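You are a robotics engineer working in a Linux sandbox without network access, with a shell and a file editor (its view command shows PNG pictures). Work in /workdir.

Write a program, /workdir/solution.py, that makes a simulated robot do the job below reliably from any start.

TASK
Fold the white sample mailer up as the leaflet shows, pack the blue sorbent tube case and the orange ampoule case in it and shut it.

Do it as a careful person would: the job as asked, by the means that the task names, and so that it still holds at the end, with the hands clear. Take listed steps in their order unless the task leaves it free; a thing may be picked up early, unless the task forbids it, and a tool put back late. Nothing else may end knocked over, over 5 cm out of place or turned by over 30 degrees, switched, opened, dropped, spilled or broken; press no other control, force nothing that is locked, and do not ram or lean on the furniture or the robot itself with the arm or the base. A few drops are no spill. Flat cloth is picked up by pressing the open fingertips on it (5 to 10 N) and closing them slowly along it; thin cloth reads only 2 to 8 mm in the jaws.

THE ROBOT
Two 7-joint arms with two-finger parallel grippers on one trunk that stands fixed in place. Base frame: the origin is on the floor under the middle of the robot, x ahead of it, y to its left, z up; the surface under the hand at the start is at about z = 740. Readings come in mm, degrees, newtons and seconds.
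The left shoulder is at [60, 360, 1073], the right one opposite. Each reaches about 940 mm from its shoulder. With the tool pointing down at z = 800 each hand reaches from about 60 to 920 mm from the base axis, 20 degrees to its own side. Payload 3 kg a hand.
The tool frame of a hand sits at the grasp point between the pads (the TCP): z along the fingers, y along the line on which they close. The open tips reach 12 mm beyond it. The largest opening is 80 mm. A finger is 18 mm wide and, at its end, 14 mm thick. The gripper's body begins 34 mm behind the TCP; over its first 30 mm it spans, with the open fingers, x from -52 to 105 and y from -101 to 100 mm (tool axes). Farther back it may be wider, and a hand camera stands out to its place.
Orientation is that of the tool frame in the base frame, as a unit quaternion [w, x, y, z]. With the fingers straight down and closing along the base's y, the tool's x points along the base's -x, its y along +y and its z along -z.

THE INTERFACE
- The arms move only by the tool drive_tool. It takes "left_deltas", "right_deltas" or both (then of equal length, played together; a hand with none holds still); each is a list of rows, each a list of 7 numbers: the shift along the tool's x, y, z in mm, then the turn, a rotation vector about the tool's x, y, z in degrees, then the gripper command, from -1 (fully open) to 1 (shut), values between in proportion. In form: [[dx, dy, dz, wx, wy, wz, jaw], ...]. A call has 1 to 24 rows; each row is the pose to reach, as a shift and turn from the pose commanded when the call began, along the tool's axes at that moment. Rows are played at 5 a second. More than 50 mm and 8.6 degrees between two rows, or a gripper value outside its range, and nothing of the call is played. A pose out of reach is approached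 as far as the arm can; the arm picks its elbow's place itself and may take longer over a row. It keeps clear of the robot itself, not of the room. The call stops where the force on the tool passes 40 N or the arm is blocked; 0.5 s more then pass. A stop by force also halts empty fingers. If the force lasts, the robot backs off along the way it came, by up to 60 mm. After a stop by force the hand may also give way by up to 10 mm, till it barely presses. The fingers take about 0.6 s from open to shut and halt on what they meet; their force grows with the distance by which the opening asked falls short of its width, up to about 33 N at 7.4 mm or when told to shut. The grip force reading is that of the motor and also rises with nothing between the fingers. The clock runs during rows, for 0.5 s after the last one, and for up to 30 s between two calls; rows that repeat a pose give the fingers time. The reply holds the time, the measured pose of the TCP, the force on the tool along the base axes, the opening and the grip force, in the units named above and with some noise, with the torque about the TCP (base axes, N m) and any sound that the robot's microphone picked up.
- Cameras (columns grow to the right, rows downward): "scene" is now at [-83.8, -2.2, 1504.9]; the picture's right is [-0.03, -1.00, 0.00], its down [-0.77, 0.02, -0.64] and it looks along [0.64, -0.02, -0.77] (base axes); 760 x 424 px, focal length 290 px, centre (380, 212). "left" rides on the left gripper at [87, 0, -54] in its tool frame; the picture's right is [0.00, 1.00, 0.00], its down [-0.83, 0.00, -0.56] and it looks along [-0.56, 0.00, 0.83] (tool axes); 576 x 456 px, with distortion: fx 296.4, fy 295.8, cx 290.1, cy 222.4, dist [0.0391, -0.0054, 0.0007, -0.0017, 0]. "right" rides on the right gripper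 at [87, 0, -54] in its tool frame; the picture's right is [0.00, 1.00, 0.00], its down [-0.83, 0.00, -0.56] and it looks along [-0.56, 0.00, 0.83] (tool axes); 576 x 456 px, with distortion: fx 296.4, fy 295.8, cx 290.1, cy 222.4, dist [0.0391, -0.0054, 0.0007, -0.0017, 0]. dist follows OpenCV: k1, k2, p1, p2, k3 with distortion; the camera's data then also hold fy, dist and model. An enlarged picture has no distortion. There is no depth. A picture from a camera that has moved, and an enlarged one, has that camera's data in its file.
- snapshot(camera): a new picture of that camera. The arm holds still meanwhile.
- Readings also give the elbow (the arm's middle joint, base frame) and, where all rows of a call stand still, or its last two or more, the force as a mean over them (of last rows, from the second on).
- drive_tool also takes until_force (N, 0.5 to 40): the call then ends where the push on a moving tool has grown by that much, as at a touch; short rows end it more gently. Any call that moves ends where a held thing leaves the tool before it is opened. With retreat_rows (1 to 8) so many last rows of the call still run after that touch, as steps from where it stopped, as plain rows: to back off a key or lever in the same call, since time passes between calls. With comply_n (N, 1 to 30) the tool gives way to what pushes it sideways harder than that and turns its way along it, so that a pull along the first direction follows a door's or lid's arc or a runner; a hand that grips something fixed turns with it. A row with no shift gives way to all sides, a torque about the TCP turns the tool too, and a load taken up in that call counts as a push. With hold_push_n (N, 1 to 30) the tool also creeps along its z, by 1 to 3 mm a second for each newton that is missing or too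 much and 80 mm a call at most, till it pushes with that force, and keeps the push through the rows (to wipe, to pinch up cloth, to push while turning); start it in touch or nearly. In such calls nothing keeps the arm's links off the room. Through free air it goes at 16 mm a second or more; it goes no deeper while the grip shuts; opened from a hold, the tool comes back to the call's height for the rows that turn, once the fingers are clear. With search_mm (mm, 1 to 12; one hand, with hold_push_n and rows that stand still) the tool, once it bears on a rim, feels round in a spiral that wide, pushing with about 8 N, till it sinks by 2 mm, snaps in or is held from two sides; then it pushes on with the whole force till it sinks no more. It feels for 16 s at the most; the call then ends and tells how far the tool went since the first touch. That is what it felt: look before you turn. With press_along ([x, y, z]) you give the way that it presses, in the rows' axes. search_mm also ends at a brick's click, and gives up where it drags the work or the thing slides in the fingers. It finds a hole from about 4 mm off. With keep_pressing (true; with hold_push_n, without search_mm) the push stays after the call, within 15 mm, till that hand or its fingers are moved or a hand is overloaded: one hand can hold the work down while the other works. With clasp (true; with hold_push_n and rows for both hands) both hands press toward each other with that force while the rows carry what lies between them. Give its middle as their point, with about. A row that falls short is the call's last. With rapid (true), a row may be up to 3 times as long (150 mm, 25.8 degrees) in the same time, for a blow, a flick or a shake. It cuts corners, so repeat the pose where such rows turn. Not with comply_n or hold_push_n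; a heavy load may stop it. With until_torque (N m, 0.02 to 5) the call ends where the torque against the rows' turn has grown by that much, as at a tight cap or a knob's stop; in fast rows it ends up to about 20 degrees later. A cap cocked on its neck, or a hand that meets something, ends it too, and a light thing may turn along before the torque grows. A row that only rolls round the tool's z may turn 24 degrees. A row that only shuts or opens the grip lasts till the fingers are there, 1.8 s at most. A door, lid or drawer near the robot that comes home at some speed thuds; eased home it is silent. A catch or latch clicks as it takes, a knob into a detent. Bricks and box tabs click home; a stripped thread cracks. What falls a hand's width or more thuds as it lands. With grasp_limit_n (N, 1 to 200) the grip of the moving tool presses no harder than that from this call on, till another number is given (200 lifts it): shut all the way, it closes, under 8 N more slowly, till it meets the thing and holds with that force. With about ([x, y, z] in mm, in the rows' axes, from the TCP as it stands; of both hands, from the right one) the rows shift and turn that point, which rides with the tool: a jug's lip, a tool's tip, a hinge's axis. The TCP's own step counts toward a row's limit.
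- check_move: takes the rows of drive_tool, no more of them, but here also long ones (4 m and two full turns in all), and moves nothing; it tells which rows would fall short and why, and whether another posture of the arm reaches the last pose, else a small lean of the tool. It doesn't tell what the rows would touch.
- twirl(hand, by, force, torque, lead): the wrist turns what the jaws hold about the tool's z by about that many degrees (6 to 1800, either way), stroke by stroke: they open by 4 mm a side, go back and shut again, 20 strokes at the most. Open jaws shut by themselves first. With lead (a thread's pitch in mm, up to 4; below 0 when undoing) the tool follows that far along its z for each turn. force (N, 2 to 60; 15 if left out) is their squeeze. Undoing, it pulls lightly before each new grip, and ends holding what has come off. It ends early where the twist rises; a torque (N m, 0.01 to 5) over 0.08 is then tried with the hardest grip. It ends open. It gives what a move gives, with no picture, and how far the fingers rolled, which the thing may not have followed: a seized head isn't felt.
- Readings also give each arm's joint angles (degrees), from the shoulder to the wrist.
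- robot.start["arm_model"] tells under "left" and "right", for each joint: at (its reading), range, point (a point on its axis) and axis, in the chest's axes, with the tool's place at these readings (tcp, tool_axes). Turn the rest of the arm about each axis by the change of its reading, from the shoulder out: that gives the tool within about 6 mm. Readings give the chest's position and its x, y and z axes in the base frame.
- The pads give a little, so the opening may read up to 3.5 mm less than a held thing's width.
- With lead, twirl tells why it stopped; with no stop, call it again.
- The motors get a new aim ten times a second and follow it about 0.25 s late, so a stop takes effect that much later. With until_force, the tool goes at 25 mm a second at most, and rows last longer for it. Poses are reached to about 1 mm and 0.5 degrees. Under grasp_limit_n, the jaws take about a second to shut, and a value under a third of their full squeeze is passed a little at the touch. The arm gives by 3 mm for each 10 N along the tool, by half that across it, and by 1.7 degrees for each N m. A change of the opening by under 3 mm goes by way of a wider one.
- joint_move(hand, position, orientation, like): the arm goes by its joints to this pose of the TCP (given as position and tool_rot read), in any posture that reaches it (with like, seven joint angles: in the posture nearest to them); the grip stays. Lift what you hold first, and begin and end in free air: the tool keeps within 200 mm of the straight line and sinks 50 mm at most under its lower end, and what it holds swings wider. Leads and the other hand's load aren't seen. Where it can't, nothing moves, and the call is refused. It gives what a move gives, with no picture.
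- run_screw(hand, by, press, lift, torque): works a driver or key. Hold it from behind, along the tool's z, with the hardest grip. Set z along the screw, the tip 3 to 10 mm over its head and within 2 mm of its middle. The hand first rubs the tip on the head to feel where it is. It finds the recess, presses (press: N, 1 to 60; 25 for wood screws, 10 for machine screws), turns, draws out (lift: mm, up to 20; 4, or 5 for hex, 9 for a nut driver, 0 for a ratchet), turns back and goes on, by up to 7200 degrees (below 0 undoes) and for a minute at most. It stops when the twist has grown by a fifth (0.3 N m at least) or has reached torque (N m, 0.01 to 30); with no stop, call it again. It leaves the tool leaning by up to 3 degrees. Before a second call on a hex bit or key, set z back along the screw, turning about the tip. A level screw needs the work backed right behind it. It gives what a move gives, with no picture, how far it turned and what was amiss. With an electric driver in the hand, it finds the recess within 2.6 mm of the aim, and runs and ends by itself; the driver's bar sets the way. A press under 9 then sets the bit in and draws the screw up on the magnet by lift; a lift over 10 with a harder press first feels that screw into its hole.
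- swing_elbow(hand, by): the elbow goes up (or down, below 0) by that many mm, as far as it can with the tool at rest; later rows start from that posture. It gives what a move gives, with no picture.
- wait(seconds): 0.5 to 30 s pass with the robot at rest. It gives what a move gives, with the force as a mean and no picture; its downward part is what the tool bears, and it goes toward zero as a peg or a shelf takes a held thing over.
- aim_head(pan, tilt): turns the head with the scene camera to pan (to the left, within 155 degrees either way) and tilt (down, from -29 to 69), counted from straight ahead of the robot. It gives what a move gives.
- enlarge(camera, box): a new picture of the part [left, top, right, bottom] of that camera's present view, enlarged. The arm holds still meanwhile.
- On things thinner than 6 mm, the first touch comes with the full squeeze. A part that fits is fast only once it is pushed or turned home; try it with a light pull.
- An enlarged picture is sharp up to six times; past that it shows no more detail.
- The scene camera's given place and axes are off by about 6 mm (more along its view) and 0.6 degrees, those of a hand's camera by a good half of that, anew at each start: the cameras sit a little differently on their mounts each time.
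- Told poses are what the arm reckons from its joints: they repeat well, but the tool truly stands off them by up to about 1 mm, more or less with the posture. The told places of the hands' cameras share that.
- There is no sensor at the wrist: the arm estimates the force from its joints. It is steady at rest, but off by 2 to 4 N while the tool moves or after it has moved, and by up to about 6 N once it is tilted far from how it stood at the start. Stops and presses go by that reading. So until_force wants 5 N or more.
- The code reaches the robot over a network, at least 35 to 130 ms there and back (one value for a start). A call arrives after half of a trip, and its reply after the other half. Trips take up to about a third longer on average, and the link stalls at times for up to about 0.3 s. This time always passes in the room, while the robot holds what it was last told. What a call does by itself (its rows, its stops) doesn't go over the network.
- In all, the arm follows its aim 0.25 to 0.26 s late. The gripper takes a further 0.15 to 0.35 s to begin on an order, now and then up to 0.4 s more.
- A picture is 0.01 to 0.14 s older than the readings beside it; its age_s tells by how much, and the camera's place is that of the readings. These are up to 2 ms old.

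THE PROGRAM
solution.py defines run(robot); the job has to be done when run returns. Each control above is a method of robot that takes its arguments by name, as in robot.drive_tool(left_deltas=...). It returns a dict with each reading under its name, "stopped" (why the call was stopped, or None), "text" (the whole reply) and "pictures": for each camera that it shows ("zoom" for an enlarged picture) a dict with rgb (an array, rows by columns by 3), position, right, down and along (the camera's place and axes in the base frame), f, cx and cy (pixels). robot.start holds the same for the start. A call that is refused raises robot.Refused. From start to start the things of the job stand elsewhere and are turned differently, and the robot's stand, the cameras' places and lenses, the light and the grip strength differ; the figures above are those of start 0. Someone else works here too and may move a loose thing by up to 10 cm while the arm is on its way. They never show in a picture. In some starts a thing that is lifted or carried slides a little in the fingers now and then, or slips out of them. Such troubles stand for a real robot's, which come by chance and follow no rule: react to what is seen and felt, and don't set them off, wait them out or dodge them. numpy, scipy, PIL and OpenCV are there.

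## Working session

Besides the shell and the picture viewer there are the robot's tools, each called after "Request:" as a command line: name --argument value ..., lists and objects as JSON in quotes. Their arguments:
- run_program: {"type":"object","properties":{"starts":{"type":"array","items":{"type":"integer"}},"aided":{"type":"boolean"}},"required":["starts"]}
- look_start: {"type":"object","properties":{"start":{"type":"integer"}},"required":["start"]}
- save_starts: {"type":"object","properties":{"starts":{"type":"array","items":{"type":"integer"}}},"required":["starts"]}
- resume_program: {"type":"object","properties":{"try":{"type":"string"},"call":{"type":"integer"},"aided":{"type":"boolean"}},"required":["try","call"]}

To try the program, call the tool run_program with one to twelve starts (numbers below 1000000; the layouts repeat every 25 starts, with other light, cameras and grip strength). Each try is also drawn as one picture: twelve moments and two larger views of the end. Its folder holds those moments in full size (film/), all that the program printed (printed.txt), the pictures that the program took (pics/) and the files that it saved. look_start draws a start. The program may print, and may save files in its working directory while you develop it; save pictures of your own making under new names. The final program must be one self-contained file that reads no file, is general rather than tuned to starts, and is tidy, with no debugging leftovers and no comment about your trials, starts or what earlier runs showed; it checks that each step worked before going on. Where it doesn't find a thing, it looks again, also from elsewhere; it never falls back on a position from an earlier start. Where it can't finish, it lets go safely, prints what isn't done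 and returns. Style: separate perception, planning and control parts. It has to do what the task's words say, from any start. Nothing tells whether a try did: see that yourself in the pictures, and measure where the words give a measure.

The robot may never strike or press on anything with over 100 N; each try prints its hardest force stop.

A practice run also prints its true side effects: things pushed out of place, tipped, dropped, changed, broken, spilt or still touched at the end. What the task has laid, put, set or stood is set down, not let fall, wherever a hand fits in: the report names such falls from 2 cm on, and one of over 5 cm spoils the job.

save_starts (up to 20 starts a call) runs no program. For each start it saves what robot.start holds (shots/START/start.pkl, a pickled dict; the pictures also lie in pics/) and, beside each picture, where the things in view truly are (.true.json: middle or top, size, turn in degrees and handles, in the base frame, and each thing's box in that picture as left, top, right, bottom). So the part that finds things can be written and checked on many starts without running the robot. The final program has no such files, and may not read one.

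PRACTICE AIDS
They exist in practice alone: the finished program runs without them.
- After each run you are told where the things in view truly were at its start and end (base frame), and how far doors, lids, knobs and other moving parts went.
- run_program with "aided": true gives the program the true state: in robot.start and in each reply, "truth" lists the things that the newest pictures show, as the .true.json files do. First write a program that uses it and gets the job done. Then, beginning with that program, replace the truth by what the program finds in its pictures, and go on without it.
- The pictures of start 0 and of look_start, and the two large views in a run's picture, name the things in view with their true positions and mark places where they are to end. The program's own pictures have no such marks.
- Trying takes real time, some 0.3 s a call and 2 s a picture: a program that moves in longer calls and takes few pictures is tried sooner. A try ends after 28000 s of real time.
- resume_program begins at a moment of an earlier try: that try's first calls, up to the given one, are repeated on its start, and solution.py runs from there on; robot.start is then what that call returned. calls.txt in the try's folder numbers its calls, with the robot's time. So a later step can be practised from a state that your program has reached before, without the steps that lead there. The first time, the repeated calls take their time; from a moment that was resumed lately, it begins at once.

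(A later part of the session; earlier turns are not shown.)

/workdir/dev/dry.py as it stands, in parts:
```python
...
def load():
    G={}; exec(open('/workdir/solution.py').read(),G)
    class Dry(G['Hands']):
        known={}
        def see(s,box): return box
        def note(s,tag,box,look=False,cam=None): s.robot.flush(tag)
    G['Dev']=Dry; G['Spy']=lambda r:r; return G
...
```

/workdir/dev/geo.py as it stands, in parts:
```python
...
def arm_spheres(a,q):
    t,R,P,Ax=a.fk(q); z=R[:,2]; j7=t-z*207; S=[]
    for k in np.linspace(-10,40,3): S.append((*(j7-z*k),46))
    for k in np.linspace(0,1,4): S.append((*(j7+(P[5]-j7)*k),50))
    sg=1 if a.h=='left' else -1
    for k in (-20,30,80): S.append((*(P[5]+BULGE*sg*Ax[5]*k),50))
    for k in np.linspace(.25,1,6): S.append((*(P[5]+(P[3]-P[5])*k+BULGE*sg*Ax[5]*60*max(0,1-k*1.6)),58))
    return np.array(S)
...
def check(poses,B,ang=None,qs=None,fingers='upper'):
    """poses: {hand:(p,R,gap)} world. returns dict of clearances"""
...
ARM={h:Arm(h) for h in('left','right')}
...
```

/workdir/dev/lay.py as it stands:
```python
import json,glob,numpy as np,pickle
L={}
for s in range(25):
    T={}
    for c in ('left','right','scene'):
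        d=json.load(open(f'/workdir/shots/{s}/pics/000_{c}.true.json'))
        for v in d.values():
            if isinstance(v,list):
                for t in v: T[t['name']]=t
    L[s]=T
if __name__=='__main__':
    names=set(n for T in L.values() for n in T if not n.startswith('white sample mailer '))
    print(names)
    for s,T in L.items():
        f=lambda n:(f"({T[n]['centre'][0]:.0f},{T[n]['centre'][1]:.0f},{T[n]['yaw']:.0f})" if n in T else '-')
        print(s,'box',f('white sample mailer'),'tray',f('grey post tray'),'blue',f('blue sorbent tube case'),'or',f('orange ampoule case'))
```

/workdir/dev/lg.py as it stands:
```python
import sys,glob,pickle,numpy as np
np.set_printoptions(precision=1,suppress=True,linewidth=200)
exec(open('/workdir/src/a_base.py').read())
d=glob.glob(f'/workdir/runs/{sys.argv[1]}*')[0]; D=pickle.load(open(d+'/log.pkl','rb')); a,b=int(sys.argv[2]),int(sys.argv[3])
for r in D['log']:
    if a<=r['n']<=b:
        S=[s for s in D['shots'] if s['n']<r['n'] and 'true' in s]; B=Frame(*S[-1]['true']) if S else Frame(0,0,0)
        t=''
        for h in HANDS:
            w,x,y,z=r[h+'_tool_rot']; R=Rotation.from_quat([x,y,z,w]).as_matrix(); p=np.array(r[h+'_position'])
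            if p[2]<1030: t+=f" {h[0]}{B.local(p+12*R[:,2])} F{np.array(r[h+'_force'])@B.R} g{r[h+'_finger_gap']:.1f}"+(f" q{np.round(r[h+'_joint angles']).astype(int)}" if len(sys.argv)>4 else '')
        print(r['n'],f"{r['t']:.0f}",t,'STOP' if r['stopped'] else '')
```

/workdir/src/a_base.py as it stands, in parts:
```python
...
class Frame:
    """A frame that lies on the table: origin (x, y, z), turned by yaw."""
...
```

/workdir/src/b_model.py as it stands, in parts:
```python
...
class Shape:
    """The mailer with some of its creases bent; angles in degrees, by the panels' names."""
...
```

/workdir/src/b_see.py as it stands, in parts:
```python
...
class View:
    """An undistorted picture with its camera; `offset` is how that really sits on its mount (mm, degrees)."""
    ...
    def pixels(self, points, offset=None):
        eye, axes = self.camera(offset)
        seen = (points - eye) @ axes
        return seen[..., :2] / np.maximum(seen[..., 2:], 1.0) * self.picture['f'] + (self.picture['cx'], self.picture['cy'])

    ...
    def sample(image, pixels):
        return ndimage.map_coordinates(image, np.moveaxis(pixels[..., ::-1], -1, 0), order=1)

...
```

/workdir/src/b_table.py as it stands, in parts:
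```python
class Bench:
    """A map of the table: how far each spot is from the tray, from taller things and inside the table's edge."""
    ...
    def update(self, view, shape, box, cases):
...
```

Request:
run_program --starts '[16,24]' --aided true

```text
start 16: the program ran to its end; ended at 301 s after 217 calls; force stops 2, the hardest at 40 N; side effects: none; picture: runs/049_start16/film.png
truly, at the start (base frame, mm): white sample mailer middle [607.0, -187.0, 741.0], turned 161.0 degrees; blue sorbent tube case middle [688.0, 91.0, 752.0], turned -83.0 degrees; white sample mailer inside top [605.0, -191.0, 743.0], turned 161.0 degrees; orange ampoule case middle [604.0, 81.0, 752.0], turned -83.0 degrees; white sample mailer right lid wing middle [455.0, -311.0, 741.0], turned to 0.0 degrees (shut 90.0, open 0.0); white sample mailer right back ear middle [473.0, -228.0, 741.0], turned to 0.0 degrees (shut 90.0, open 0.0); white sample mailer lid middle [553.0, -343.0, 741.0], turned to -0.0 degrees (shut 90.0, open 0.0); white sample mailer tuck flap middle [528.0, -417.0, 741.0], turned to -0.0 degrees (shut 90.0, open 0.0); white sample mailer back wall middle [580.0, -266.0, 741.0], turned to -0.0 degrees (shut 90.0, open 0.0); white sample mailer right outer wall middle [490.0, -147.0, 741.0], turned to -0.0 degrees (shut 90.0, open 0.0); white sample mailer right wall top middle [459.0, -137.0, 741.0], turned to 0.0 degrees (shut 90.0, open 0.0); white sample mailer right inner wall middle [429.0, -126.0, 741.0], turned to 0.0 degrees (shut 90.0, open 0.0); white sample mailer left lid wing middle [651.0, -377.0, 741.0], turned to 0.0 degrees (shut 90.0, open 0.0); grey post tray middle [646.0, 86.0, 744.0], turned -83.0 degrees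; white sample mailer left back ear middle [688.0, -301.0, 741.0], turned to 0.0 degrees (shut 90.0, open 0.0); white sample mailer right front ear middle [526.0, -72.0, 741.0], turned to -0.0 degrees (shut 90.0, open 0.0)
truly, at the end (base frame, mm): white sample mailer middle [621.0, -179.0, 741.0], turned 161.0 degrees; blue sorbent tube case middle [688.0, 91.0, 752.0], turned -83.0 degrees; white sample mailer inside top [620.0, -183.0, 743.0], turned 161.0 degrees; orange ampoule case middle [604.0, 81.0, 752.0], turned -83.0 degrees; white sample mailer tuck flap middle [544.0, -411.0, 742.0], turned to 1.0 degrees (shut 90.0, open 0.0); white sample mailer front wall middle [648.0, -101.0, 742.0], turned to 0.3 degrees (shut 90.0, open 0.0); white sample mailer back wall middle [595.0, -259.0, 742.0], turned to 0.1 degrees (shut 90.0, open 0.0); white sample mailer lid middle [569.0, -336.0, 742.0], turned to -0.1 degrees (shut 90.0, open 0.0); white sample mailer right outer wall middle [505.0, -140.0, 742.0], turned to 0.2 degrees (shut 90.0, open 0.0); white sample mailer left outer wall middle [738.0, -219.0, 742.0], turned to 0.1 degrees (shut 90.0, open 0.0); white sample mailer right front ear middle [540.0, -65.0, 742.0], turned to 0.0 degrees (shut 90.0, open 0.0); white sample mailer left front ear middle [755.0, -138.0, 742.0], turned to 0.0 degrees (shut 90.0, open 0.0); white sample mailer right back ear middle [488.0, -221.0, 742.0], turned to 0.0 degrees (shut 90.0, open 0.0); white sample mailer left back ear middle [703.0, -293.0, 742.0], turned to 0.0 degrees (shut 90.0, open 0.0); white sample mailer right lid wing middle [470.0, -304.0, 742.0], turned to 0.9 degrees (shut 90.0, open 0.0); white sample mailer left lid wing middle [667.0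, -370.0, 742.0], turned to 0.7 degrees (shut 90.0, open 0.0)
truly, parts that move: white sample mailer right lid wing turns from 90 (shut) to 0 (open) degrees: 0 at the start, 0 to 0.9 on the way, 0.9 at the end; white sample mailer right back ear turns from 90 (shut) to 0 (open) degrees: 0 at the start, 0 to 0 on the way, 0 at the end; white sample mailer lid turns from 90 (shut) to 0 (open) degrees: -0 at the start, -0.3 to 5.2 on the way, -0.1 at the end; white sample mailer tuck flap turns from 90 (shut) to 0 (open) degrees: -0 at the start, -0 to 1.3 on the way, 1 at the end; white sample mailer back wall turns from 90 (shut) to 0 (open) degrees: -0 at the start, -0 to 6.2 on the way, 0.1 at the end; white sample mailer right outer wall turns from 90 (shut) to 0 (open) degrees: -0 at the start, -0 to 0.3 on the way, 0.2 at the end; white sample mailer right wall top turns from 90 (shut) to 0 (open) degrees: 0 at the start, 0 to 0 on the way, -0 at the end; white sample mailer right inner wall turns from 90 (shut) to 0 (open) degrees: 0 at the start, 0 to 0 on the way, 0 at the end
7 8 f17 STOP n18  stopped in row 2 (left hand): t moved [-1.7 -0.5]
7 2 f18 ok B6 L5 q[-47  30  31 140  20  14  69] moved [-0.9 -0.9]
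3 8 f12 STOP n56  stopped in row 1 (left hand): t moved [-0.7 -1.9]
3 2 f10 ok B6 L5 q[-47  31  31 140  20  14  70] moved [-1.  -1.9]
7 1 f18 ok B6 L5 q[-47  31  31 140  20  14  70] moved [-0.7 -0.7]
7 8 f18 ok B6 L5 q[-48  32  32 140  17  14  72] moved [-1.4 -1.5]
7 2 f16 ok B6 L5 q[-47  31  31 139  18  14  72] moved [-1.6 -0.4]
3 8 f11 ok B6 L5 q[-46  31  31 139  19  14  71] moved [-1.6 -1.7]
3 2 f10 ok B6 L5 q[-46  31  30 139  18  14  72] moved [-0.9 -1.9]
7 1 f18 ok B6 L5 q[-46  32  31 139  19  14  72] moved [-1.1 -0.4]

start 24: the program ran to its end; ended at 323 s after 229 calls; force stops 4, the hardest at 40 N; side effects: none; picture: runs/049_start24/film.png
truly, at the start (base frame, mm): white sample mailer middle [602.0, -186.0, 741.0], turned -57.0 degrees; blue sorbent tube case middle [643.0, 133.0, 752.0], turned 152.0 degrees; white sample mailer inside top [606.0, -183.0, 743.0], turned -57.0 degrees; orange ampoule case middle [683.0, 207.0, 752.0], turned 152.0 degrees; white sample mailer front wall middle [533.0, -231.0, 741.0], turned to 0.0 degrees (shut 90.0, open 0.0); white sample mailer right front ear middle [596.0, -326.0, 741.0], turned to -0.0 degrees (shut 90.0, open 0.0); white sample mailer right outer wall middle [670.0, -288.0, 741.0], turned to -0.0 degrees (shut 90.0, open 0.0); white sample mailer right wall top middle [688.0, -316.0, 741.0], turned to 0.0 degrees (shut 90.0, open 0.0); white sample mailer right inner wall middle [706.0, -343.0, 741.0], turned to 0.0 degrees (shut 90.0, open 0.0); white sample mailer left front ear middle [471.0, -136.0, 741.0], turned to -0.0 degrees (shut 90.0, open 0.0); white sample mailer back wall middle [672.0, -140.0, 741.0], turned to -0.0 degrees (shut 90.0, open 0.0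); white sample mailer right back ear middle [733.0, -235.0, 741.0], turned to 0.0 degrees (shut 90.0, open 0.0); grey post tray middle [663.0, 170.0, 744.0], turned 152.0 degrees; white sample mailer left outer wall middle [535.0, -83.0, 741.0], turned to -0.0 degrees (shut 90.0, open 0.0); white sample mailer left wall top middle [517.0, -55.0, 741.0], turned to 0.0 degrees (shut 90.0, open 0.0); white sample mailer left back ear middle [608.0, -46.0, 741.0], turned to 0.0 degrees (shut 90.0, open 0.0)
truly, at the end (base frame, mm): white sample mailer middle [658.0, -138.0, 741.0], turned 169.0 degrees; blue sorbent tube case middle [643.0, 133.0, 752.0], turned 152.0 degrees; white sample mailer inside top [657.0, -142.0, 743.0], turned 169.0 degrees; orange ampoule case middle [683.0, 207.0, 752.0], turned 152.0 degrees; white sample mailer tuck flap middle [611.0, -378.0, 743.0], turned to 1.1 degrees (shut 90.0, open 0.0); white sample mailer lid middle [626.0, -301.0, 742.0], turned to 0.5 degrees (shut 90.0, open 0.0); white sample mailer front wall middle [674.0, -57.0, 742.0], turned to 0.5 degrees (shut 90.0, open 0.0); white sample mailer back wall middle [642.0, -221.0, 741.0], turned to -0.0 degrees (shut 90.0, open 0.0); white sample mailer right lid wing middle [525.0, -281.0, 742.0], turned to 0.7 degrees (shut 90.0, open 0.0); white sample mailer left lid wing middle [728.0, -321.0, 742.0], turned to 0.7 degrees (shut 90.0, open 0.0); white sample mailer left outer wall middle [779.0, -162.0, 742.0], turned to 0.1 degrees (shut 90.0, open 0.0); white sample mailer right outer wall middle [538.0, -115.0, 742.0], turned to 0.1 degrees (shut 90.0, open 0.0); white sample mailer right front ear middle [562.0, -36.0, 742.0], turned to 0.4 degrees (shut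 90.0, open 0.0); white sample mailer left front ear middle [786.0, -80.0, 742.0], turned to 0.0 degrees (shut 90.0, open 0.0); white sample mailer right back ear middle [531.0, -197.0, 742.0], turned to 0.5 degrees (shut 90.0, open 0.0); white sample mailer left back ear middle [754.0, -241.0, 742.0], turned to 0.0 degrees (shut 90.0, open 0.0)
truly, parts that move: white sample mailer front wall turns from 90 (shut) to 0 (open) degrees: 0 at the start, 0 to 0.5 on the way, 0.5 at the end; white sample mailer right front ear turns from 90 (shut) to 0 (open) degrees: -0 at the start, -0 to 0.4 on the way, 0.4 at the end; white sample mailer right outer wall turns from 90 (shut) to 0 (open) degrees: -0 at the start, -0 to 0.3 on the way, 0.1 at the end; white sample mailer right wall top turns from 90 (shut) to 0 (open) degrees: 0 at the start, -0.1 to 0 on the way, -0.1 at the end; white sample mailer right inner wall turns from 90 (shut) to 0 (open) degrees: 0 at the start, 0 to 0 on the way, -0 at the end; white sample mailer left front ear turns from 90 (shut) to 0 (open) degrees: -0 at the start, -0 to -0 on the way, 0 at the end; white sample mailer back wall turns from 90 (shut) to 0 (open) degrees: -0 at the start, -0 to 6.6 on the way, -0 at the end; white sample mailer right back ear turns from 90 (shut) to 0 (open) degrees: 0 at the start, 0 to 0.5 on the way, 0.5 at the end
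7 8 f20 STOP n34  stopped in row 4 (left hand): t moved [-2.  -4.5]
7 2 f19 ok B6 L5 q[-39  36  27 126  11  23  74] moved [-1.5 -0. ]
3 8 f11 STOP n75  stopped in row 4 (left hand): t moved [-2.2 -7.6]
3 2 f13 ok B6 L5 q[-37  36  26 127  12  22  74] moved [-0.9 -2. ]
7 1 f17 ok B7 L5 q[-37  36  26 126  13  22  74] moved [-1.6 -0.9]
7 8 f19 STOP n141  stopped in row 2 (left hand): t moved [-2.4 -3.9]
7 2 f19 ok B6 L5 q[-35  36  25 126  14  22  74] moved [-1.1 -0.6]
3 8 f11 ok B6 L5 q[-36  37  26 126  12  22  75] moved [-0.9 -2.9]
3 2 f13 ok B6 L5 q[-35  37  25 125  14  22  74] moved [-1.  -1.6]
7 1 f18 STOP n224  stopped in row 4 (left hand): t moved [-1.1 -1.6]
```

```bash
cd /workdir; python3 dev/lg.py 049_start24 219 224 q; python3 dev/lg.py 049_start24 47 58 q | cut -d' ' -f1,2,18- | cut -c1-150
```

```text
220 313  l[-0.1 -1.5  5.3] F[ 5.1 -0.9 17.9] g80.1 q[ 22  67  23  66 -10  44 -63] r[ -0.1 286.6  11.4] F[0.5 1.4 1.7] g40.0 q[-25  34  16 125 -23  24 108] 
221 314  l[-0.1 -1.5  5.3] F[ 4.4 -0.5 17.8] g80.1 q[ 22  67  23  66 -10  44 -63] r[  0.1 287.1   0.5] F[ 0.9 -1.6  3.2] g40.0 q[-20  35  12 125 -18  22 104] 
222 316  l[-0.2 -1.5  5.3] F[ 3.7 -0.1 17.6] g80.1 q[ 22  67  23  66 -10  44 -63] r[ -0.4 279.5   0.4] F[1.3 9.8 4.6] g40.0 q[-16  35   9 125 -14  22 103] 
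223 317  l[-0.2 -1.5  5.3] F[ 4.6 -1.1 18.2] g80.1 q[ 22  67  23  66 -10  44 -63] r[ -0.4 279.3   0.4] F[ 0.7 11.4  3.1] g40.0 q[-16  35   9 125 -14  22 103] 
224 318  l[-0.9 -1.9  5.4] F[ 0.6 -1.3  3.8] g80.1 q[ 22  67  23  66 -10  44 -63] r[  0.1 277.8   2.2] F[ 1.9 -1.3  2.8] g40.0 q[-12  34   5 127 -13  16 103] STOP
47 78  22  67 -10  43 -61] r[ -0.3 287.7   0.7] F[ 0.2 -0.4  3. ] g40.0 q[-20  34   9 127 -14  20  98] 
48 80  22  67 -10  43 -61] r[  0.1 279.7   0.6] F[1.2 5.4 1.8] g39.8 q[-18  34   9 127 -14  21 100] 
49 81  22  67 -10  43 -61] r[  0.1 279.6   1. ] F[-0.9  5.8 -0.1] g40.0 q[-18  34   9 127 -14  20 100] 
50 82  22  67 -10  43 -61] r[ -0.1 279.4   5. ] F[-1.9  6.4  0.4] g40.3 q[-16  32   6 130 -16  12 102] 
51 84 67  22  67 -10  43 -61] r[  0.4 278.3   5.1] F[-0.4  9.   1.2] g40.0 q[-13  32   4 131 -11  12 101] 
52 84 22  67 -10  43 -61] r[  0.8 279.3   4.4] F[0.5 6.3 2. ] g40.0 q[-10  32   2 131  -6  11  99] 
53 88 22  67 -10  43 -61] r[  0.1 274.5   9.4] F[-0.3  3.4  0.4] g40.0 q[-39  36  27 126  11  23  74] 
54 92  22  67 -10  43 -61] r[  0.5 263.2  27.9] F[-4.1  1.7 -1.2] g40.0 q[-68  55  47 118  25  43  49] 
56 93  22  66 -10  43 -61] r[  0.5 303.4  27.5] F[-2.3 -2.4  1.4] g40.0 q[-70  55  45 116  22  48  49] 
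57 94 22  67 -10  43 -61] r[  0.4 302.8  66.9] F[-2.4 -0.8 -0.3] g40.0 q[-72  50  48 118  25  50  51] 
58 96  70 -10  44 -60] r[  0.3 303.2  67. ] F[-2.2 -1.   0.2] g40.0 q[-72  50  48 118  25  50  51] 
```

```bash
cd /workdir; cat dev/dry2.py; python3 - <<'EOF'
import pickle
for s,n in((0,122),(9,346),(11,52)):
  D=pickle.load(open(f'/workdir/runs/046_start{s}/log.pkl','rb'))
  for r in D['log']:
    if r['n']==n: print(r['text'].split('\n')[-1][:400], r['left_elbow'],r['right_elbow'])
EOF
python3 dev/lg.py 046_start9 338 347 q
```

```text
# offline dry run of the whole job on a layout, with numeric IK and clearances
import sys; sys.path.insert(0,'/workdir/dev')
import dry,geo
from pl import *
exec(open('/workdir/src/g_job.py').read().split('class Job')[0])
SHORT={'front':'F','back':'B','lid':'L','tuck':'T'}
def ang(shape): return {SHORT.get(k) or ''.join(w[0] for w in k.split()):v for k,v in shape.angles.items()}
class F2(dry.Fake):
    def joint_move(s,hand,position,orientation,like):
        s.q[hand]=geo.ARM[hand].ik(np.array(position),DOWN,like)[0]; return s.reply()
class H2(Hands):
    def lag(s,h): return np.full(3,np.nan)
    def expect(s,*a): pass
    def expect_click(s,*a): pass
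    def _note(s,r): s.reply=r; s.clicks+=1
SKIP={'front wall':'F lfe rfe','back wall':'B L T lw rw lbe rbe','left ears':'lfe lbe','right ears':'rfe rbe','right side wall':'ro rt ri rfe rbe','left side wall':'lo lt li lfe lbe','left wing':'lw','right wing':'rw','tuck flap':'L T lw rw','lid':'L T lw rw lo lt li lfe lbe'}
P=Planner(list_steps(),None)
for s in map(int,sys.argv[1:]):
    out,track,cases=plan(s,P); print(out); r=F2(); H=H2(r); H.rest(); r.worst={}
    for k,g,box,end in track:
        st=P.steps[k]; r.B=box; r.ang=None if g else ang(st.before); r.skip=SKIP.get(st.name,'').split()
        if g: shift_mailer(H,box,lambda b:b,g,end)
        elif st.act is stow:
            for c,w in zip(cases,(46,44)):
                c.o[2]=744; p=grasp_pose(c,w); H.travel('left',p.shifted(Z*40),900); H.move('left',p); H.lift('left',30); stow(H,box,lambda b:b,2.8,w); H.rest()
        else: st.act(H,box,lambda b:b)
        r.ang=None if g else ang(st.after); H.rest(); r.flush('  '+st.name+(' shift' if g else ''))
head pan, tilt: [-7.9, 47.9] [292.8, 180.0, 1214.0] [259.9, -305.1, 1325.0]
stops so far: 3, the hardest at 40 N [260.1, 151.0, 1225.2] [324.2, -366.9, 1266.0]
stops so far: 1, the hardest at 40 N [288.0, 194.0, 1236.9] [306.0, -351.0, 1288.0]
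338 760  r[ 59.9 -55.6  34.4] F[-0.1 -0.8  3. ] g37.7 q[  -4   39    8  106   20   44 -133] 
339 761  r[ 59.9 -55.6  34.5] F[-1.  -1.6  3. ] g3.0 q[  -4   39    8  106   20   44 -133] 
340 762  r[ 59.9 -55.5  34.4] F[-1.3 -3.4  7. ] g3.0 q[  -4   39    8  106   20   44 -133] 
342 766  l[-171.   -24.3  100.6] F[ 0.  -0.1  0. ] g0.0 q[ 48  35  -6 105 -26  38  95] r[ 60.2 -54.4  34.4] F[ 0.4 -1.1  4.9] g3.0 q[  -4   39    8  106   20   44 -133] 
343 768  l[-91.1  23.9  57.5] F[-0.4 -0.8  0.6] g0.0 q[ 45  54  -4  77 -22  45  88] r[ 60.1 -54.3  34.4] F[-0.6 -1.5  6.2] g3.0 q[  -4   39    8  106   20   44 -133] 
344 770  l[-90.8  14.4  49.2] F[0.3 0.4 3.3] g0.0 q[ 46  54  -5  78 -22  44  89] r[ 60.2 -54.4  34.3] F[-1.6 -1.6  4.9] g3.0 q[  -4   39    8  106   20   44 -133] 
345 772  l[-90.8  -3.9 101.4] F[-0.2 -0.7 -1.5] g0.0 q[ 47  48  -4  81 -22  48  89] r[ 60.1 -54.3  34.3] F[-2.  -1.7  7.7] g3.0 q[  -4   39    8  106   20   44 -133] 
346 773  l[-91.2  -8.5 100.4] F[ 0.1 -1.1 -0.7] g0.0 q[ 48  48  -4  82 -22  48  90] r[ 60.1 -54.3  34.3] F[-2.5 -1.8  7.4] g3.0 q[  -4   39    8  106   20   44 -133] 
347 775  l[-91.2  -8.7 100.4] F[ 0.7 -0.9 -0.3] g30.0 q[ 48  48  -4  82 -22  48  90] r[ 60.  -54.3  34.3] F[-1.9 -0.6  6.5] g3.0 q[  -4   39    8  106   20   44 -133] 
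```

```bash
cd /workdir; cat dev/dry.py dev/geo.py | cut -c1-220
```

```text
import sys; sys.path.insert(0,'/workdir/dev')
import geo, numpy as np
from scipy.spatial.transform import Rotation as Rot
class Fake:
    class Refused(Exception): pass
    def __init__(s,start=None,verbose=True):
        S=start or geo.S0; s.q={h:np.array(S[h+'_joint angles'],float) for h in('left','right')}
        s.P={h:(np.array(S[h+'_position'],float),geo.q2R(S[h+'_tool_rot']),80.) for h in s.q}
        s.B=None; s.t=0; s.calls=0; s.row=0; s.start=s.reply(); s.worst={}; s.ang=None; s.skip=(); s.obst=[]
    def reply(s):
        r={'t':s.t,'stopped':None,'text':''}
        for h,(p,R,g) in s.P.items():
            r.update({h+'_position':list(p),h+'_tool_rot':geo.R2q(R),h+'_finger_gap':max(g,9. if s.B is not None and abs(s.B.local(p)[0])>80 else 2.),h+'_force':[0,0,0],h+'_joint angles':list(s.q[h])})
        return r
    def rec(s,k,v,info=''):
        if k not in s.worst or v<s.worst[k][0]: s.worst[k]=(v,f'{info} #{s.calls}.{s.row}')
    def wait(s,seconds): s.t+=seconds; return s.reply()
    def drive_tool(s,**kw):
        D={h:kw[h+'_deltas'] for h in s.q if h+'_deltas' in kw}; P0=dict(s.P); n=len(next(iter(D.values()))); assert n<=24
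        s.calls+=1
        for i in range(n):
            s.row=i
            for h,d in D.items():
                d=np.array(d[i]); p0,R0,_=P0[h]; p=p0+R0@d[:3]; R=R0@Rot.from_rotvec(d[3:6],degrees=True).as_matrix()
                assert np.linalg.norm(p-s.P[h][0])<=50.01 and np.degrees(Rot.from_matrix(s.P[h][1].T@R).magnitude())<=8.61,'row too long'
                s.P[h]=(p,R,40*(1-d[6])); a=geo.ARM[h]
                q,e,_=a.ik(p,R,s.q[h],it=9)
                if e>1: q,e,_=a.ik(p,R,q,it=30)
                s.q[h]=q; m=np.minimum(q-a.lim[:,0],a.lim[:,1]-q); m[3]=min(m[3],q[3]-24)
                s.rec(h[0]+':joint',m.min() if e<1 else -e,f'q{m.argmin()+1} {np.round(q).astype(int)}')
            s.check(D)
        s.t+=n*.2+.7; return s.reply()
    def check(s,D):
        near=np.linalg.norm(s.P['left'][0]-s.P['right'][0])<330
        o=geo.check(s.P if near else {h:s.P[h] for h in D},s.B,None,s.q if near else None)
        if not near:
            S={h:geo.arm_spheres(geo.ARM[h],q) for h,q in s.q.items()}; a,b=S['left'],S['right']
            o['arms']=((np.linalg.norm(a[:,None,:3]-b[None,:,:3],axis=2)-a[:,3:]-b[:,3]).min(),'')
        for k,v in o.items(): s.rec(k,v[0],v[1])
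        if s.ang is not None:
            for h in D:
                if s.P[h][0][2]>1005: continue
                S=geo.arm_spheres(geo.ARM[h],s.q[h])
                for n,(Rr,t) in geo.panels(s.ang).items():
                    if n in('T','L','lw','rw'): s.rec(h[0]+':armcard',(np.linalg.norm(((geo.PP[n][::4]@Rr.T+t)@s.B.R.T+s.B.o)[:,None]-S[None,:,:3],axis=2)-S[:,3]).min(),n)
                    if n in s.skip: continue
                    d,k,_=geo.sdf((geo.PP[n]@Rr.T+t)@s.B.R.T+s.B.o,*s.P[h],'upper'); s.rec(h[0]+':card',d-1.4,k+'-'+n)
    def flush(s,tag):
        lim={'joint':12,'table':5,'armtable':15,'card':4,'hands':15,'arms':-20,'armcard':15}
        t=' '.join(f'{k}={v[0]:.0f}({v[1]})' for k,v in s.worst.items() if v[0]<lim[k.split(':')[-1]])
        if t: print(f'{tag} #{s.calls} t={s.t:.0f}',t)
        s.worst={}
def load():
    G={}; exec(open('/workdir/solution.py').read(),G)
    class Dry(G['Hands']):
        known={}
        def see(s,box): return box
        def note(s,tag,box,look=False,cam=None): s.robot.flush(tag)
    G['Dev']=Dry; G['Spy']=lambda r:r; return G
if __name__=='__main__':
    G=load(); r=Fake(); G['job'](G['Dev'](r)); r.flush('end'); print(r.t)
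import sys,warnings; sys.path.insert(0,'/workdir/dev'); warnings.simplefilter('ignore')
from arm import *
from PIL import Image,ImageDraw
def mirror(o,su=1,sv=1): return [(u*su,v*sv) for u,v in o]
def rect(u0,u1,v0,v1): return [(u0,v0),(u1,v0),(u1,v1),(u0,v1)]
EAR=[(90,110.5),(115,109),(139.5,95),(139.5,61),(135.5,57),(90,57)]
PAN={'base':(None,(0,0),(1,0),rect(-93.2,93.2,-54,54)),
 'F':('base',(0,-54),(0,-1),rect(-90,90,-112.5,-54)),'B':('base',(0,54),(0,1),rect(-90,90,54,113)),
 'L':('B',(0,113),(0,1),rect(-82.3,82.3,113,217.7)),'T':('L',(0,217.7),(0,1),[(-77.5,217.7),(77.5,217.7),(77.5,250),(71,263),(56,269.5),(-56,269.5),(-71,263),(-77.5,250)])}
for s,n in((-1,'l'),(1,'r')):
    PAN[n+'fe']=('F',(90*s,0),(s,0),mirror(EAR,s,-1)); PAN[n+'be']=('B',(90*s,0),(s,0),mirror(EAR,s))
    PAN[n+'o']=('base',(93.2*s,0),(s,0),mirror(rect(93.2,152.3,-55.5,55.5),s)); PAN[n+'t']=(n+'o',(152.3*s,0),(s,0),mirror(rect(152.3,159.2,-51.7,51.7),s))
    PAN[n+'i']=(n+'t',(159.2*s,0),(s,0),mirror([(159.2,-51.7),(216,-48.5),(219,-39),(219,39),(216,48.5),(159.2,51.7)],s))
    PAN[n+'w']=('L',(82.3*s,0),(s,0),mirror([(82.3,115),(100,122),(118,137),(132,159),(132,193),(82.3,210)],s))
def panels(ang):
    T={}
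    for n,(par,h,d,o) in PAN.items():
        R,t=T[par] if par else (np.eye(3),np.zeros(3))
        r=rot(np.cross(A(*d,0),Z),ang.get(n,0)); h=A(*h,1.4); T[n]=(R@r,t+R@(h-r@h))
    return T
def grid_in(o,d=5):
    o=np.array(o,np.float32); u,v=np.meshgrid(np.arange(o[:,0].min(),o[:,0].max(),d),np.arange(o[:,1].min(),o[:,1].max(),d))
    P=[p for p in np.c_[u.ravel(),v.ravel()] if cv2.pointPolygonTest(o,(float(p[0]),float(p[1])),False)>0]
    for a,b in zip(o,np.roll(o,-1,0)): P+=list(np.linspace(a,b,int(np.linalg.norm(b-a)/3)+2))
    P=np.array(P); return np.c_[P,np.full(len(P),1.4)]
PP={n:grid_in(v[3]) for n,v in PAN.items()}
def hand_boxes(g):
    B={'body':(-20,20,-102,102,46,112),'top':(-32,32,-45,45,85,125),'block':(-52,-20,-17,17,56,95),'cam':(76,112,-14,14,61,94),'stalk':(20,85,-7,7,80,112),'l7':(-44,44,-44,44,115,170),'knob':(-22,22,-100,100,112,160)}
    for s,n in((1,'+'),(-1,'-')):
        for k,(w,x,h0,h1) in enumerate(((14,8.9,0,14),(19,9.5,14,26),(26,10.5,26,46))):
            y=sorted((s*g/2,s*(g/2+w))); B[f'f{n}{k}']=(-x,x,*y,h0,h1)
    return {n:(A(b[0]+b[1],b[2]+b[3],24-b[4]-b[5])/2,A(b[1]-b[0],b[3]-b[2],b[5]-b[4])/2) for n,b in B.items()}
def sdf(P,p,R,g,fingers=True):
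    Q=(P-p)@R; best=(1e9,None,0)
    for n,(c,e) in hand_boxes(g).items():
        if n[0]=='f' and (not fingers or (fingers=='upper' and n[2]!='2')): continue
        if n=='l7': q=np.c_[np.hypot(Q[:,0],Q[:,1])-44,np.abs(Q[:,2]-c[2])-e[2]]
        else: q=np.abs(Q-c)-e
        d=np.linalg.norm(np.maximum(q,0),axis=1)+np.minimum(q.max(1),0); i=d.argmin()
        if d[i]<best[0]: best=(d[i],n,i)
    return best
_hp={}
def hand_pts(g):
    g=round(g/4)*4
    if g not in _hp:
        P=[];N=[]
        for n,(c,e) in hand_boxes(g).items():
            if n=='l7': q=np.array([(44*cosd(a),44*sind(a),z) for a in range(0,360,15) for z in(-e[2],0,e[2])])
            else:
                q=np.stack(np.meshgrid(*[np.linspace(-x,x,max(2,int(x/5)+1)) for x in e]),-1).reshape(-1,3); q=q[(np.abs(np.abs(q)-e)<1e-6).sum(1)>=2]
            P.append(c+q); N+=[n]*len(q)
        _hp[g]=np.vstack(P),N
    return _hp[g]
def arm_spheres(a,q):
    t,R,P,Ax=a.fk(q); z=R[:,2]; j7=t-z*207; S=[]
    for k in np.linspace(-10,40,3): S.append((*(j7-z*k),46))
    for k in np.linspace(0,1,4): S.append((*(j7+(P[5]-j7)*k),50))
    sg=1 if a.h=='left' else -1
    for k in (-20,30,80): S.append((*(P[5]+BULGE*sg*Ax[5]*k),50))
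    for k in np.linspace(.25,1,6): S.append((*(P[5]+(P[3]-P[5])*k+BULGE*sg*Ax[5]*60*max(0,1-k*1.6)),58))
    return np.array(S)
BULGE=-1
def check(poses,B,ang=None,qs=None,fingers='upper'):
    """poses: {hand:(p,R,gap)} world. returns dict of clearances"""
    out={}
    W={h:(hand_pts(g)[0]@R.T+p,hand_pts(g)[1]) for h,(p,R,g) in poses.items()}
    for h,(p,R,g) in poses.items():
        P,N=W[h]; m=np.array([n[0]!='f' for n in N]); i=np.where(m,P[:,2],1e9).argmin(); out[h[0]+':table']=(P[i,2]-740,N[i])
        if ang is not None:
            best=(1e9,)
            for n,(Rr,t) in panels(ang).items():
                d,k,_=sdf((PP[n]@Rr.T+t)@B.R.T+B.o,p,R,g,fingers)
                if d-1.4<best[0]: best=(d-1.4,k+'-'+n)
            out[h[0]+':card']=best
    if len(poses)==2:
        d1,n1,i1=sdf(W['left'][0],*poses['right']); d2,n2,i2=sdf(W['right'][0],*poses['left'])
        out['hands']=min((d1,W['left'][1][i1]+'/'+n1),(d2,n2+'/'+W['right'][1][i2]))
    if qs:
        S={h:arm_spheres(ARM[h],q) for h,q in qs.items()}
        for h in S: out[h[0]+':armtable']=((S[h][:,2]-S[h][:,3]).min()-740,'')
        if len(S)==2:
            a,b=S['left'],S['right']; d=(np.linalg.norm(a[:,None,:3]-b[None,:,:3],axis=2)-a[:,3:]-b[:,3]).min()
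            for h,o in(('left','right'),('right','left')):
                d=min(d,(np.linalg.norm(S[h][:,None,:3]-W[o][0][None,::3],axis=2)-S[h][:,3:]).min())
            out['arms']=(d,'')
    return out
ARM={h:Arm(h) for h in('left','right')}
def solve(h,p,R,q=None):
    a=ARM[h]; best=None
    seeds=[q] if q is not None else [a.at+A(0,0,0,0,0,0,d) for d in(0,80,-90,-170)]
    for s in seeds:
        qq,e,P=a.ik(p,R,s,it=25 if q is not None else 50)
        m=min((qq-a.lim[:,0])[[0,1,2,4,5,6]].min(),(a.lim[:,1]-qq).min(),qq[3]-24)
        sc=m-e*10-abs(qq[2])*.1
        if best is None or sc>best[0]: best=(sc,qq,e,m)
    return best[1:]
def report(tag,poses,B,ang=None,qs=None):
    qs=qs if qs is not None else {}; s=''
    for h,(p,R,g) in poses.items():
        qs[h],e,m=solve(h,p,R,qs.get(h)); s+=f" {h[0]}q{np.round(qs[h]).astype(int)}"+(f' ERR{e:.0f}' if e>1 else '')
    o=check(poses,B,ang,{h:qs[h] for h in poses})
    print(tag,s,'|',' '.join(f'{k}={v[0]:.0f}({v[1]})' for k,v in o.items() if v[0]<(30 if k in('hands','arms') else 12)))
    return qs
def draw(scenes,B,s=0.9):
    ims=[]
    for poses,ang in scenes:
        row=[]
        for ax in((0,1),(0,2),(1,2)):
            im=Image.new('RGB',(int(560*s),int(400*s)),'white'); D=ImageDraw.Draw(im)
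            f=lambda P:[(280*s+x*s,(380-y if ax[1]==2 else 240-y)*s) for x,y in P[:,list(ax)]]
            for n,(R,t) in panels(ang).items():
                o=np.c_[np.array(PAN[n][3]),np.full(len(PAN[n][3]),1.4)]@R.T+t; D.polygon(f(o),outline='black')
            for h,(p,R,g) in poses.items():
                for n,(c,e) in hand_boxes(g).items():
                    V=np.array([(i,j,k) for i in(-1,1) for j in(-1,1) for k in(-1,1)])*e+c
                    Q=np.array(f((V@R.T+p-B.o)@B.R),np.float32); D.polygon([tuple(x) for x in cv2.convexHull(Q)[:,0]],outline='red' if h=='left' else 'blue')
            row.append(np.array(im))
        ims.append(np.hstack(row))
    Image.fromarray(np.vstack(ims)).save('/workdir/v.png')
```

```bash
cd /workdir; cat > dev/cl.py <<'EOF'
# arm-arm clearance by my model at logged calls
import sys,glob; sys.path.insert(0,'/workdir/dev')
from geo import *
def cl(r):
    qs={h:np.array(r[h+'_joint angles']) for h in ARM}; P={h:(np.array(r[h+'_position']),q2R(r[h+'_tool_rot']),r[h+'_finger_gap']) for h in ARM}
    S={h:arm_spheres(ARM[h],q) for h,q in qs.items()}; a,b=S['left'],S['right']
    M=np.linalg.norm(a[:,None,:3]-b[None,:,:3],axis=2)-a[:,3:]-b[:,3]; i=np.unravel_index(M.argmin(),M.shape)
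    o=check(P,None,None,qs)
    return M.min(),tuple(map(int,i)),o['hands'],o['arms'][0]
if __name__=='__main__':
  for d in sorted(glob.glob(f'/workdir/runs/{sys.argv[1]}*')):
    D=pickle.load(open(d+'/log.pkl','rb')); L=[]
    for r in D['log']:
        if np.linalg.norm(np.array(r['left_position'])-r['right_position'])<260: L.append((cl(r),r['n'],r['tag'],'meet' in r['text']))
    f=lambda x:f"{x[1]} {x[2]} {'MEET' if x[3] else ''} sph{x[0][0]:.0f}{x[0][1]} hands{x[0][2][0]:.0f} {x[0][2][1]} arms{x[0][3]:.0f}"
    print(d[-8:],[f(x) for x in L if x[3]][:1],'| ok:',f(min([x for x in L if not x[3]],key=lambda x:x[0][2][0])),'|',f(min([x for x in L if not x[3]],key=lambda x:x[0][0])))
EOF
python3 dev/cl.py 046_start[01679]
```

```text
6_start0 ['122 left ears MEET sph0(2, 9) hands27 body/body arms0'] | ok: 137 left ears  sph57(9, 9) hands15 body/block arms46 | 123 left ears  sph0(2, 9) hands27 body/body arms0
6_start1 ['120 left ears MEET sph-1(2, 9) hands27 body/body arms-1'] | ok: 135 left ears  sph60(9, 9) hands16 body/block arms46 | 121 left ears  sph-1(2, 9) hands28 body/body arms-1
_start11 ['52 front wall MEET sph59(0, 9) hands109 block/l7 arms7'] | ok: 35 front wall  sph22(3, 9) hands42 block/block arms22 | 33 front wall  sph11(3, 9) hands42 block/block arms11
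_start13 ['143 left ears MEET sph1(2, 9) hands27 body/body arms1'] | ok: 158 left ears  sph61(9, 9) hands16 body/block arms46 | 175 left ears  sph1(2, 9) hands27 body/body arms1
_start16 ['147 left ears MEET sph2(2, 9) hands29 knob/block arms2'] | ok: 163 left ears  sph63(3, 9) hands17 body/block arms41 | 214 left ears  sph1(3, 9) hands36 body/top arms1
6_start6 [] | ok: 148 right ears  sph74(3, 9) hands17 block/body arms74 | 126 left ears  sph2(2, 9) hands24 body/body arms2
6_start7 [] | ok: 153 right ears  sph66(9, 9) hands17 block/body arms66 | 130 left ears  sph6(2, 9) hands24 body/body arms6
6_start9 ['346 left side wall MEET sph18(3, 9) hands29 body/block arms-17'] | ok: 213 left ears  sph77(3, 9) hands17 body/block arms60 | 228 left ears  sph8(2, 9) hands24 body/body arms8
```

```bash
cd /workdir; python3 - <<'EOF'
import pickle,numpy as np
for s in (6,7,9):
    D=pickle.load(open(f'/workdir/runs/046_start{s}/log.pkl','rb')); last={}
    for sh in D['shots']:
        for k,t in sh['truth'].items():
            if k.startswith(('blue','orange','grey')):
                p=np.r_[t['centre'],t['yaw']]
                if k not in last or np.abs(p-last[k]).max()>2: print(s,sh['n'],sh['tag'],k[:6],p.round())
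                last[k]=p
EOF
grep -v "^\[.*drift" runs/046_start7/notes.txt | cut -c1-150 | tail -n +5; grep -v "^\[.*drift" runs/046_start6/notes.txt | cut -c1-150 | tail -n +6;  grep -v "^\[.*drift" runs/046_start9/notes.txt | cut -c1-150 | tail -n +8
```

```text
6 4  blue s [616. 188. 752.  -2.]
6 4  orange [613. 104. 752.  -2.]
6 4  grey p [614. 146. 744.  -2.]
6 320 packing blue s [ 606. -200.  825.  -90.]
6 325 packing blue s [ 606. -200.  751.  -90.]
6 332 packing orange [608. 181. 752.  -7.]
6 346 packing blue s [ 610. -200.  751.  -90.]
7 4  blue s [ 854.   98.  752. -101.]
7 4  orange [ 771.  114.  752. -101.]
7 325 packing blue s [ 880.   93.  752. -101.]
7 333 packing blue s [ 905.   89.  752. -102.]
7 333 packing orange [ 792.  111.  752. -101.]
7 342 packing blue s [ 918.   86.  752. -102.]
7 342 packing orange [ 804.  109.  752. -102.]
9 5  blue s [642. 120. 752. -73.]
9 5  orange [561.  96. 752. -73.]
9 5  grey p [602. 108. 744. -73.]
9 132 back wall blue s [654. 148. 752. -85.]
9 132 back wall orange [570. 141. 752. -85.]
9 132 back wall grey p [612. 145. 744. -85.]
9 204 left ears blue s [645. 175. 752. -88.]
9 204 left ears orange [562. 171. 752. -88.]
9 204 left ears grey p [604. 174. 744. -88.]
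[52] t=104 front wall ok F21 
[82] t=192 back wall ok F20 rbe=-13
[82] shift left [ 700. -124. -177.] [ 680. -182. -134.] 1001.0
[94] shift left [ 680. -183. -134.] [ 600. -180.  -90.] 1956.0
[144] t=334 left ears ok F8 rbe=-13 F=83
[182] t=426 right ears ok F8 rfe=88 rbe=85 F=83
[210] > heard: click, click
[220] t=502 right side wall ok F26 ro=90 rt=88 ri=92
[244] > heard: click, click
[254] t=571 left side wall ok F20 rt=87
[276] t=619 left wing ok F9 rt=87 ri=92
[296] t=661 right wing ok F8 rt=87 ri=92 rw=98
[317] t=720 tuck flap ok F8 rt=87 ri=92
[60] t=122 front wall ok F24 
[89] t=208 back wall ok F21 rbe=-17
[89] shift left [ 662. -138. -176.] [ 600. -200.  -90.] 1002.0
[139] t=329 left ears ok F8 F=83 rbe=-17
[177] t=422 right ears ok F7 F=83 rfe=87 rbe=86
[205] > heard: click, click
[215] t=497 right side wall ok F24 ro=90 rt=88 ri=91
[240] > heard: click, click
[250] t=568 left side wall ok F20 B=90
[272] t=614 left wing ok F11 
[292] t=658 right wing ok F6 rw=97
[313] t=717 tuck flap ok F5 
[335] > stopped in row 3 (left hand): the force on the tool changed by as much as was asked; the commanded pose now li
[342] > stopped in row 3 (left hand): the force on the tool changed by as much as was asked; the commanded pose now li
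[44] shift right [ 678.  -97. -166.] [ 680. -100. -170.] 16.0
[54] shift right [ 681.  -99. -168.] [ 680. -100. -170.] 8.0
[64] shift right [ 681. -100. -169.] [ 680. -100. -170.] 6.0
[74] shift right [ 681.  -99. -169.] [ 680. -100. -170.] 6.0
[84] shift right [ 682.  -99. -169.] [ 680. -100. -170.] 6.0
[119] t=250 front wall ok F26 
[119] shift left [ 684. -101. -170.] [ 740.  -20. -190.] 248.0
[144] > stopped in row 4 (left hand): the force on the tool passed its limit at 40 N (the readings are from after the 
[182] t=404 back wall ok F21 
[182] shift left [744. -16. 172.] [ 608. -230.  263.] 997.0
[194] shift right [ 608. -230.  -97.] [ 660. -120.  -70.] 124.0
[242] t=549 left ears ok F9 
[242] shift right [ 658. -120.  -69.] [ 640. -180.  -80.] 29.0
[290] t=663 right ears ok F7 F=84 rfe=88 rbe=82
[314] > heard: click, click
[325] t=731 right side wall ok F20 ro=90 rt=88 ri=91
[325] shift right [ 651. -178.  -81.] [ 680. -200.  -60.] 9.0
[346] > left hand out of reach, approached as far as the arm can: row 1 (row 1: the arm would meet the other arm; shor
[348] > left hand out of reach, approached as far as the arm can: row 1 (row 1: the arm would meet the other arm; shor
```

```bash
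cd /workdir; python3 - <<'EOF'
import pickle,numpy as np
np.set_printoptions(precision=1,suppress=True)
D=pickle.load(open(f'/workdir/runs/046_start7/log.pkl','rb'))
for r in D['log']:
    if 308<=r['n']<=326: print(r['n'],r['t'],r['left_position'],r['left_force'],r['left_finger_gap'],np.round(r['left_joint angles']),r['left_tool_rot'])
EOF
```

```text
308 702.3 [565.0, -90.3, 792.6] [-4.2, 1.6, 6.6] 9.2 [ 38.  42.   4. 105. -54.  23.  89.] [0.217, 0.002, 0.976, 0.0]
309 704.8 [565.1, -90.5, 792.6] [-4.0, 1.5, 6.3] 9.2 [ 38.  42.   3. 105. -54.  23.  89.] [0.217, 0.002, 0.976, 0.001]
310 706.6 [565.5, -90.6, 792.6] [-3.2, -0.2, 5.6] 9.6 [ 38.  42.   4. 105. -54.  23.  89.] [0.217, 0.0, 0.976, 0.0]
311 707.9 [565.6, -90.6, 792.6] [-2.6, 0.0, 4.9] 9.6 [ 38.  42.   4. 105. -54.  23.  89.] [0.217, 0.0, 0.976, 0.0]
312 708.7 [565.7, -89.6, 792.6] [-2.1, -0.5, 1.4] 9.6 [ 38.  42.   3. 105. -54.  22.  89.] [0.217, 0.0, 0.976, 0.0]
313 710.5 [565.7, -89.6, 792.6] [-1.2, -0.4, 1.0] 30.3 [ 38.  42.   3. 105. -54.  22.  89.] [0.217, 0.0, 0.976, 0.0]
314 711.8 [566.0, -90.3, 852.7] [-1.3, 0.4, -0.7] 30.3 [ 36.  34.   7. 108. -49.  27.  83.] [0.217, 0.0, 0.976, 0.0]
315 715.8 [565.7, -90.6, 852.8] [-2.0, 0.8, -0.1] 30.3 [ 36.  34.   7. 108. -49.  27.  83.] [0.217, 0.001, 0.976, 0.0]
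316 719.9 [429.8, 330.2, 1040.3] [-0.3, -1.5, -0.5] 79.5 [  2. -30.   3. 153.   2.  57.   3.] [0.002, 0.001, 1.0, -0.001]
319 725.1 [852.0, 99.0, 808.9] [-1.0, 0.4, -0.4] 67.7 [ 11.  70.  13.  50. -13.  47. -79.] [0.11, 0.766, 0.631, 0.051]
320 727.2 [851.5, 99.4, 768.6] [-1.7, -0.3, 2.4] 67.7 [ 12.  76.  13.  45. -13.  46. -80.] [0.11, 0.766, 0.631, 0.051]
321 729.2 [852.7, 99.0, 771.8] [-2.5, 0.3, 5.8] 0.0 [ 12.  76.  13.  46. -13.  46. -79.] [0.111, 0.766, 0.631, 0.053]
322 731.4 [852.6, 99.0, 772.0] [-1.8, -0.4, 0.0] 30.0 [ 12.  75.  13.  46. -13.  46. -79.] [0.111, 0.766, 0.631, 0.053]
323 732.5 [851.9, 99.8, 807.9] [-1.9, 0.2, -1.0] 30.0 [ 11.  70.  13.  51. -13.  46. -79.] [0.111, 0.766, 0.631, 0.053]
324 737.7 [429.6, 330.4, 1037.4] [-2.5, 0.3, 1.7] 79.9 [  0. -29.   4. 153.   3.  56.   2.] [-0.002, 0.002, 1.0, -0.001]
```

```bash
cd /workdir; cat dev/pl.py | head -60; ls runs/046_start9/pics | head -12; cat > dev/ld.py <<'EOF'
import sys,glob,pickle,json,os
from PIL import Image
for f in 'a_base b_model b_see b_table b_eyes c_hands d_moves e_plan f_steps g_job'.split(): exec(open(f'/workdir/src/{f}.py').read())
np.set_printoptions(precision=1,suppress=True,linewidth=200)
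def load(run):
    d=glob.glob(f'/workdir/runs/{run}')[0]; D=pickle.load(open(d+'/log.pkl','rb'))
    F=sorted(glob.glob(d+'/pics/*.png')); F=[f for f in F if not os.path.basename(f).startswith('000_')]
    Z_=[f for f in F if 'zoom' in f]; k=0
    for s in D['shots']:
        if s['n']<=3 and abs(s['pic']['cx']-380)<25 and abs(s['pic']['f']-290)<25 and s is D['shots'][0]: s['file']=[f for f in F if 'scene' in f][-1] if any('scene' in f for f in F) else None; continue
        s['file']=Z_[k] if k<len(Z_) else None; k+=1
    off=[s['offset'] for s in D['shots'] if 'offset' in s]; D['offset']=off[-1] if off else np.zeros(6); D['dir']=d; D['match']=(k,len(Z_))
    return D
def view(D,s):
    return View(dict(s['pic'],rgb=np.array(Image.open(s['file']).convert('RGB'))),D['offset'] if s['camera']=='scene' else np.zeros(6))
EOF
python3 - <<'EOF'
exec(open('/workdir/dev/ld.py').read())
D=load('046_start9'); print(D['match'],[(s['n'],s['camera'],s['tag'],os.path.basename(s['file'] or '')) for s in D['shots'][:9]])
EOF
```

```text
import sys,pickle,glob,time,json
exec(''.join(open(f'/workdir/src/{n}.py').read() for n in('a_base','b_model','b_see','b_table','c_hands','d_moves','e_plan','f_steps')))
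from PIL import Image
from lay import L
np.set_printoptions(precision=1,suppress=True,linewidth=200)
def fake_bench(s):
    T=L[s]; v=View(pickle.load(open(f'/workdir/shots/{s}/start.pkl','rb'))['pictures']['scene'],np.zeros(6))
    F=lambda t:Frame(*t['centre'][:2],t['yaw']); box=F(T['white sample mailer']); cases=[F(T[n]) for n in('blue sorbent tube case','orange ampoule case')]
    b=Bench(); b.update(v,Shape(),box,cases)
    tray=Frame(*((cases[0].o+cases[1].o)/2)[:2],cases[0].yaw); q=np.abs(tray.local(b.spots))
    edge=b.spots[b.top[:,160].argmax(),0,0]
    b.things=((q[...,0]<78)&(q[...,1]<98))|((b.spots[...,0]>edge+555)&(b.spots[...,1]<10)); b.measure(cases)
    return b,box,cases,edge
def plan(s,P=None,show=False):
    b,box,cases,edge=fake_bench(s); P.bench=b; P.costs=None; out=f'{s} edge {edge:.0f} {box.place().round()}'; track=[]
    for k,st in enumerate(P.steps):
        for _ in range(4):
            goal,worse=P.station(k,box)
            if worse<=st.shift_cost: break
            g,end=P.first_leg(st,box,goal)
            way=np.array([box.toward(end,t).place() for t in np.linspace(0,1,12)])
            out+=f' |{k}{g.hand[0]}>{tuple(int(v) for v in end.place())} c{Demand(st.before).cost(b,way[1:]).max():.0f} s{strain(g.hand,[g.pose(ORIGIN),g.pose(ORIGIN,150)],way).max():.0f}'
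            track.append((k,g,box,end)); box=end
        c=P.demands[k].cost(b,box.place()[None])[0]; track.append((k,None,box,box))
        if c>1:
            D=P.demands[k]; p=box.place()[None]
            out+=f' [{k}:{c:.0f} '+' '.join(f'{n}{b.room(m,pts,p)[0]:.0f}' for n,m,pts,lim in(('tr','tray',D.low,12),('ta','tall',D.high,22),('e','edge',D.borne,8),('o','edge',D.flat,-80)) if b.room(m,pts,p)[0]<lim)+''.join(f' {h[0]}{strain(h,q,p)[0]:.0f}' for h,q in D.poses.items() if strain(h,q,p)[0]>.7)+']'
    return out,track,cases
if __name__=='__main__':
    t=time.time(); P=Planner(list_steps(),None); print(time.time()-t)
    for s in (list(map(int,sys.argv[1:])) or range(25)):
        print(plan(s,P)[0].replace(', ',','))
    print(time.time()-t)
000_left.json
000_left.png
000_right.json
000_right.png
000_scene.json
000_scene.png
006_scene.json
006_scene.png
007_zoom.json
007_zoom.png
011_zoom.json
011_zoom.png
(53, 52) [(5, 'scene', '', '007_zoom.png'), (6, 'scene', '', '011_zoom.png'), (9, 'right', '', '015_zoom.png'), (12, 'right', '', '018_zoom.png'), (15, 'right', '', '021_zoom.png'), (17, 'scene', '', '022_zoom.png'), (18, 'scene', '', '025_zoom.png'), (20, 'scene', 'front wall', '034_zoom.png'), (27, 'scene', 'front wall', '036_zoom.png')]
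```

```bash
cd /workdir; sed -i "s/if s\['n'\]<=3 and abs.*and s is D/if s is D/" dev/ld.py; cat > dev/bm.py <<'EOF'
exec(open('/workdir/dev/ld.py').read())
ims=[]
for st in sys.argv[2:]:
    D=load(f'{sys.argv[1]}_start{st}'); s=D['shots'][6]; v=view(D,s); T=s['truth']; F=lambda t:Frame(*t['centre'][:2],t['yaw'])
    box=F(T['white sample mailer']); cases=[F(t) for k,t in T.items() if k.startswith(('blue','orange'))]
    b=Bench(); b.update(v,Shape(),box,cases); px=v.pixels(b.spots); im=np.stack([v.sample(v.rgb[...,k],px) for k in range(3)],-1)
    o=im.copy(); o[b.maps['tray']<0]=(0,255,0); o[b.maps['tall']<0]=(255,0,0); o[np.abs(b.maps['edge']+15)<6]=(255,255,0)
    ims.append(cv2.resize(np.uint8(np.hstack([im[::-1,::-1],o[::-1,::-1]])),None,fx=1.5,fy=1.5,interpolation=cv2.INTER_NEAREST))
Image.fromarray(np.vstack(ims)).save('/workdir/v.png')
EOF
python3 dev/bm.py 046 9 7 16
```

```text
(no output)
```

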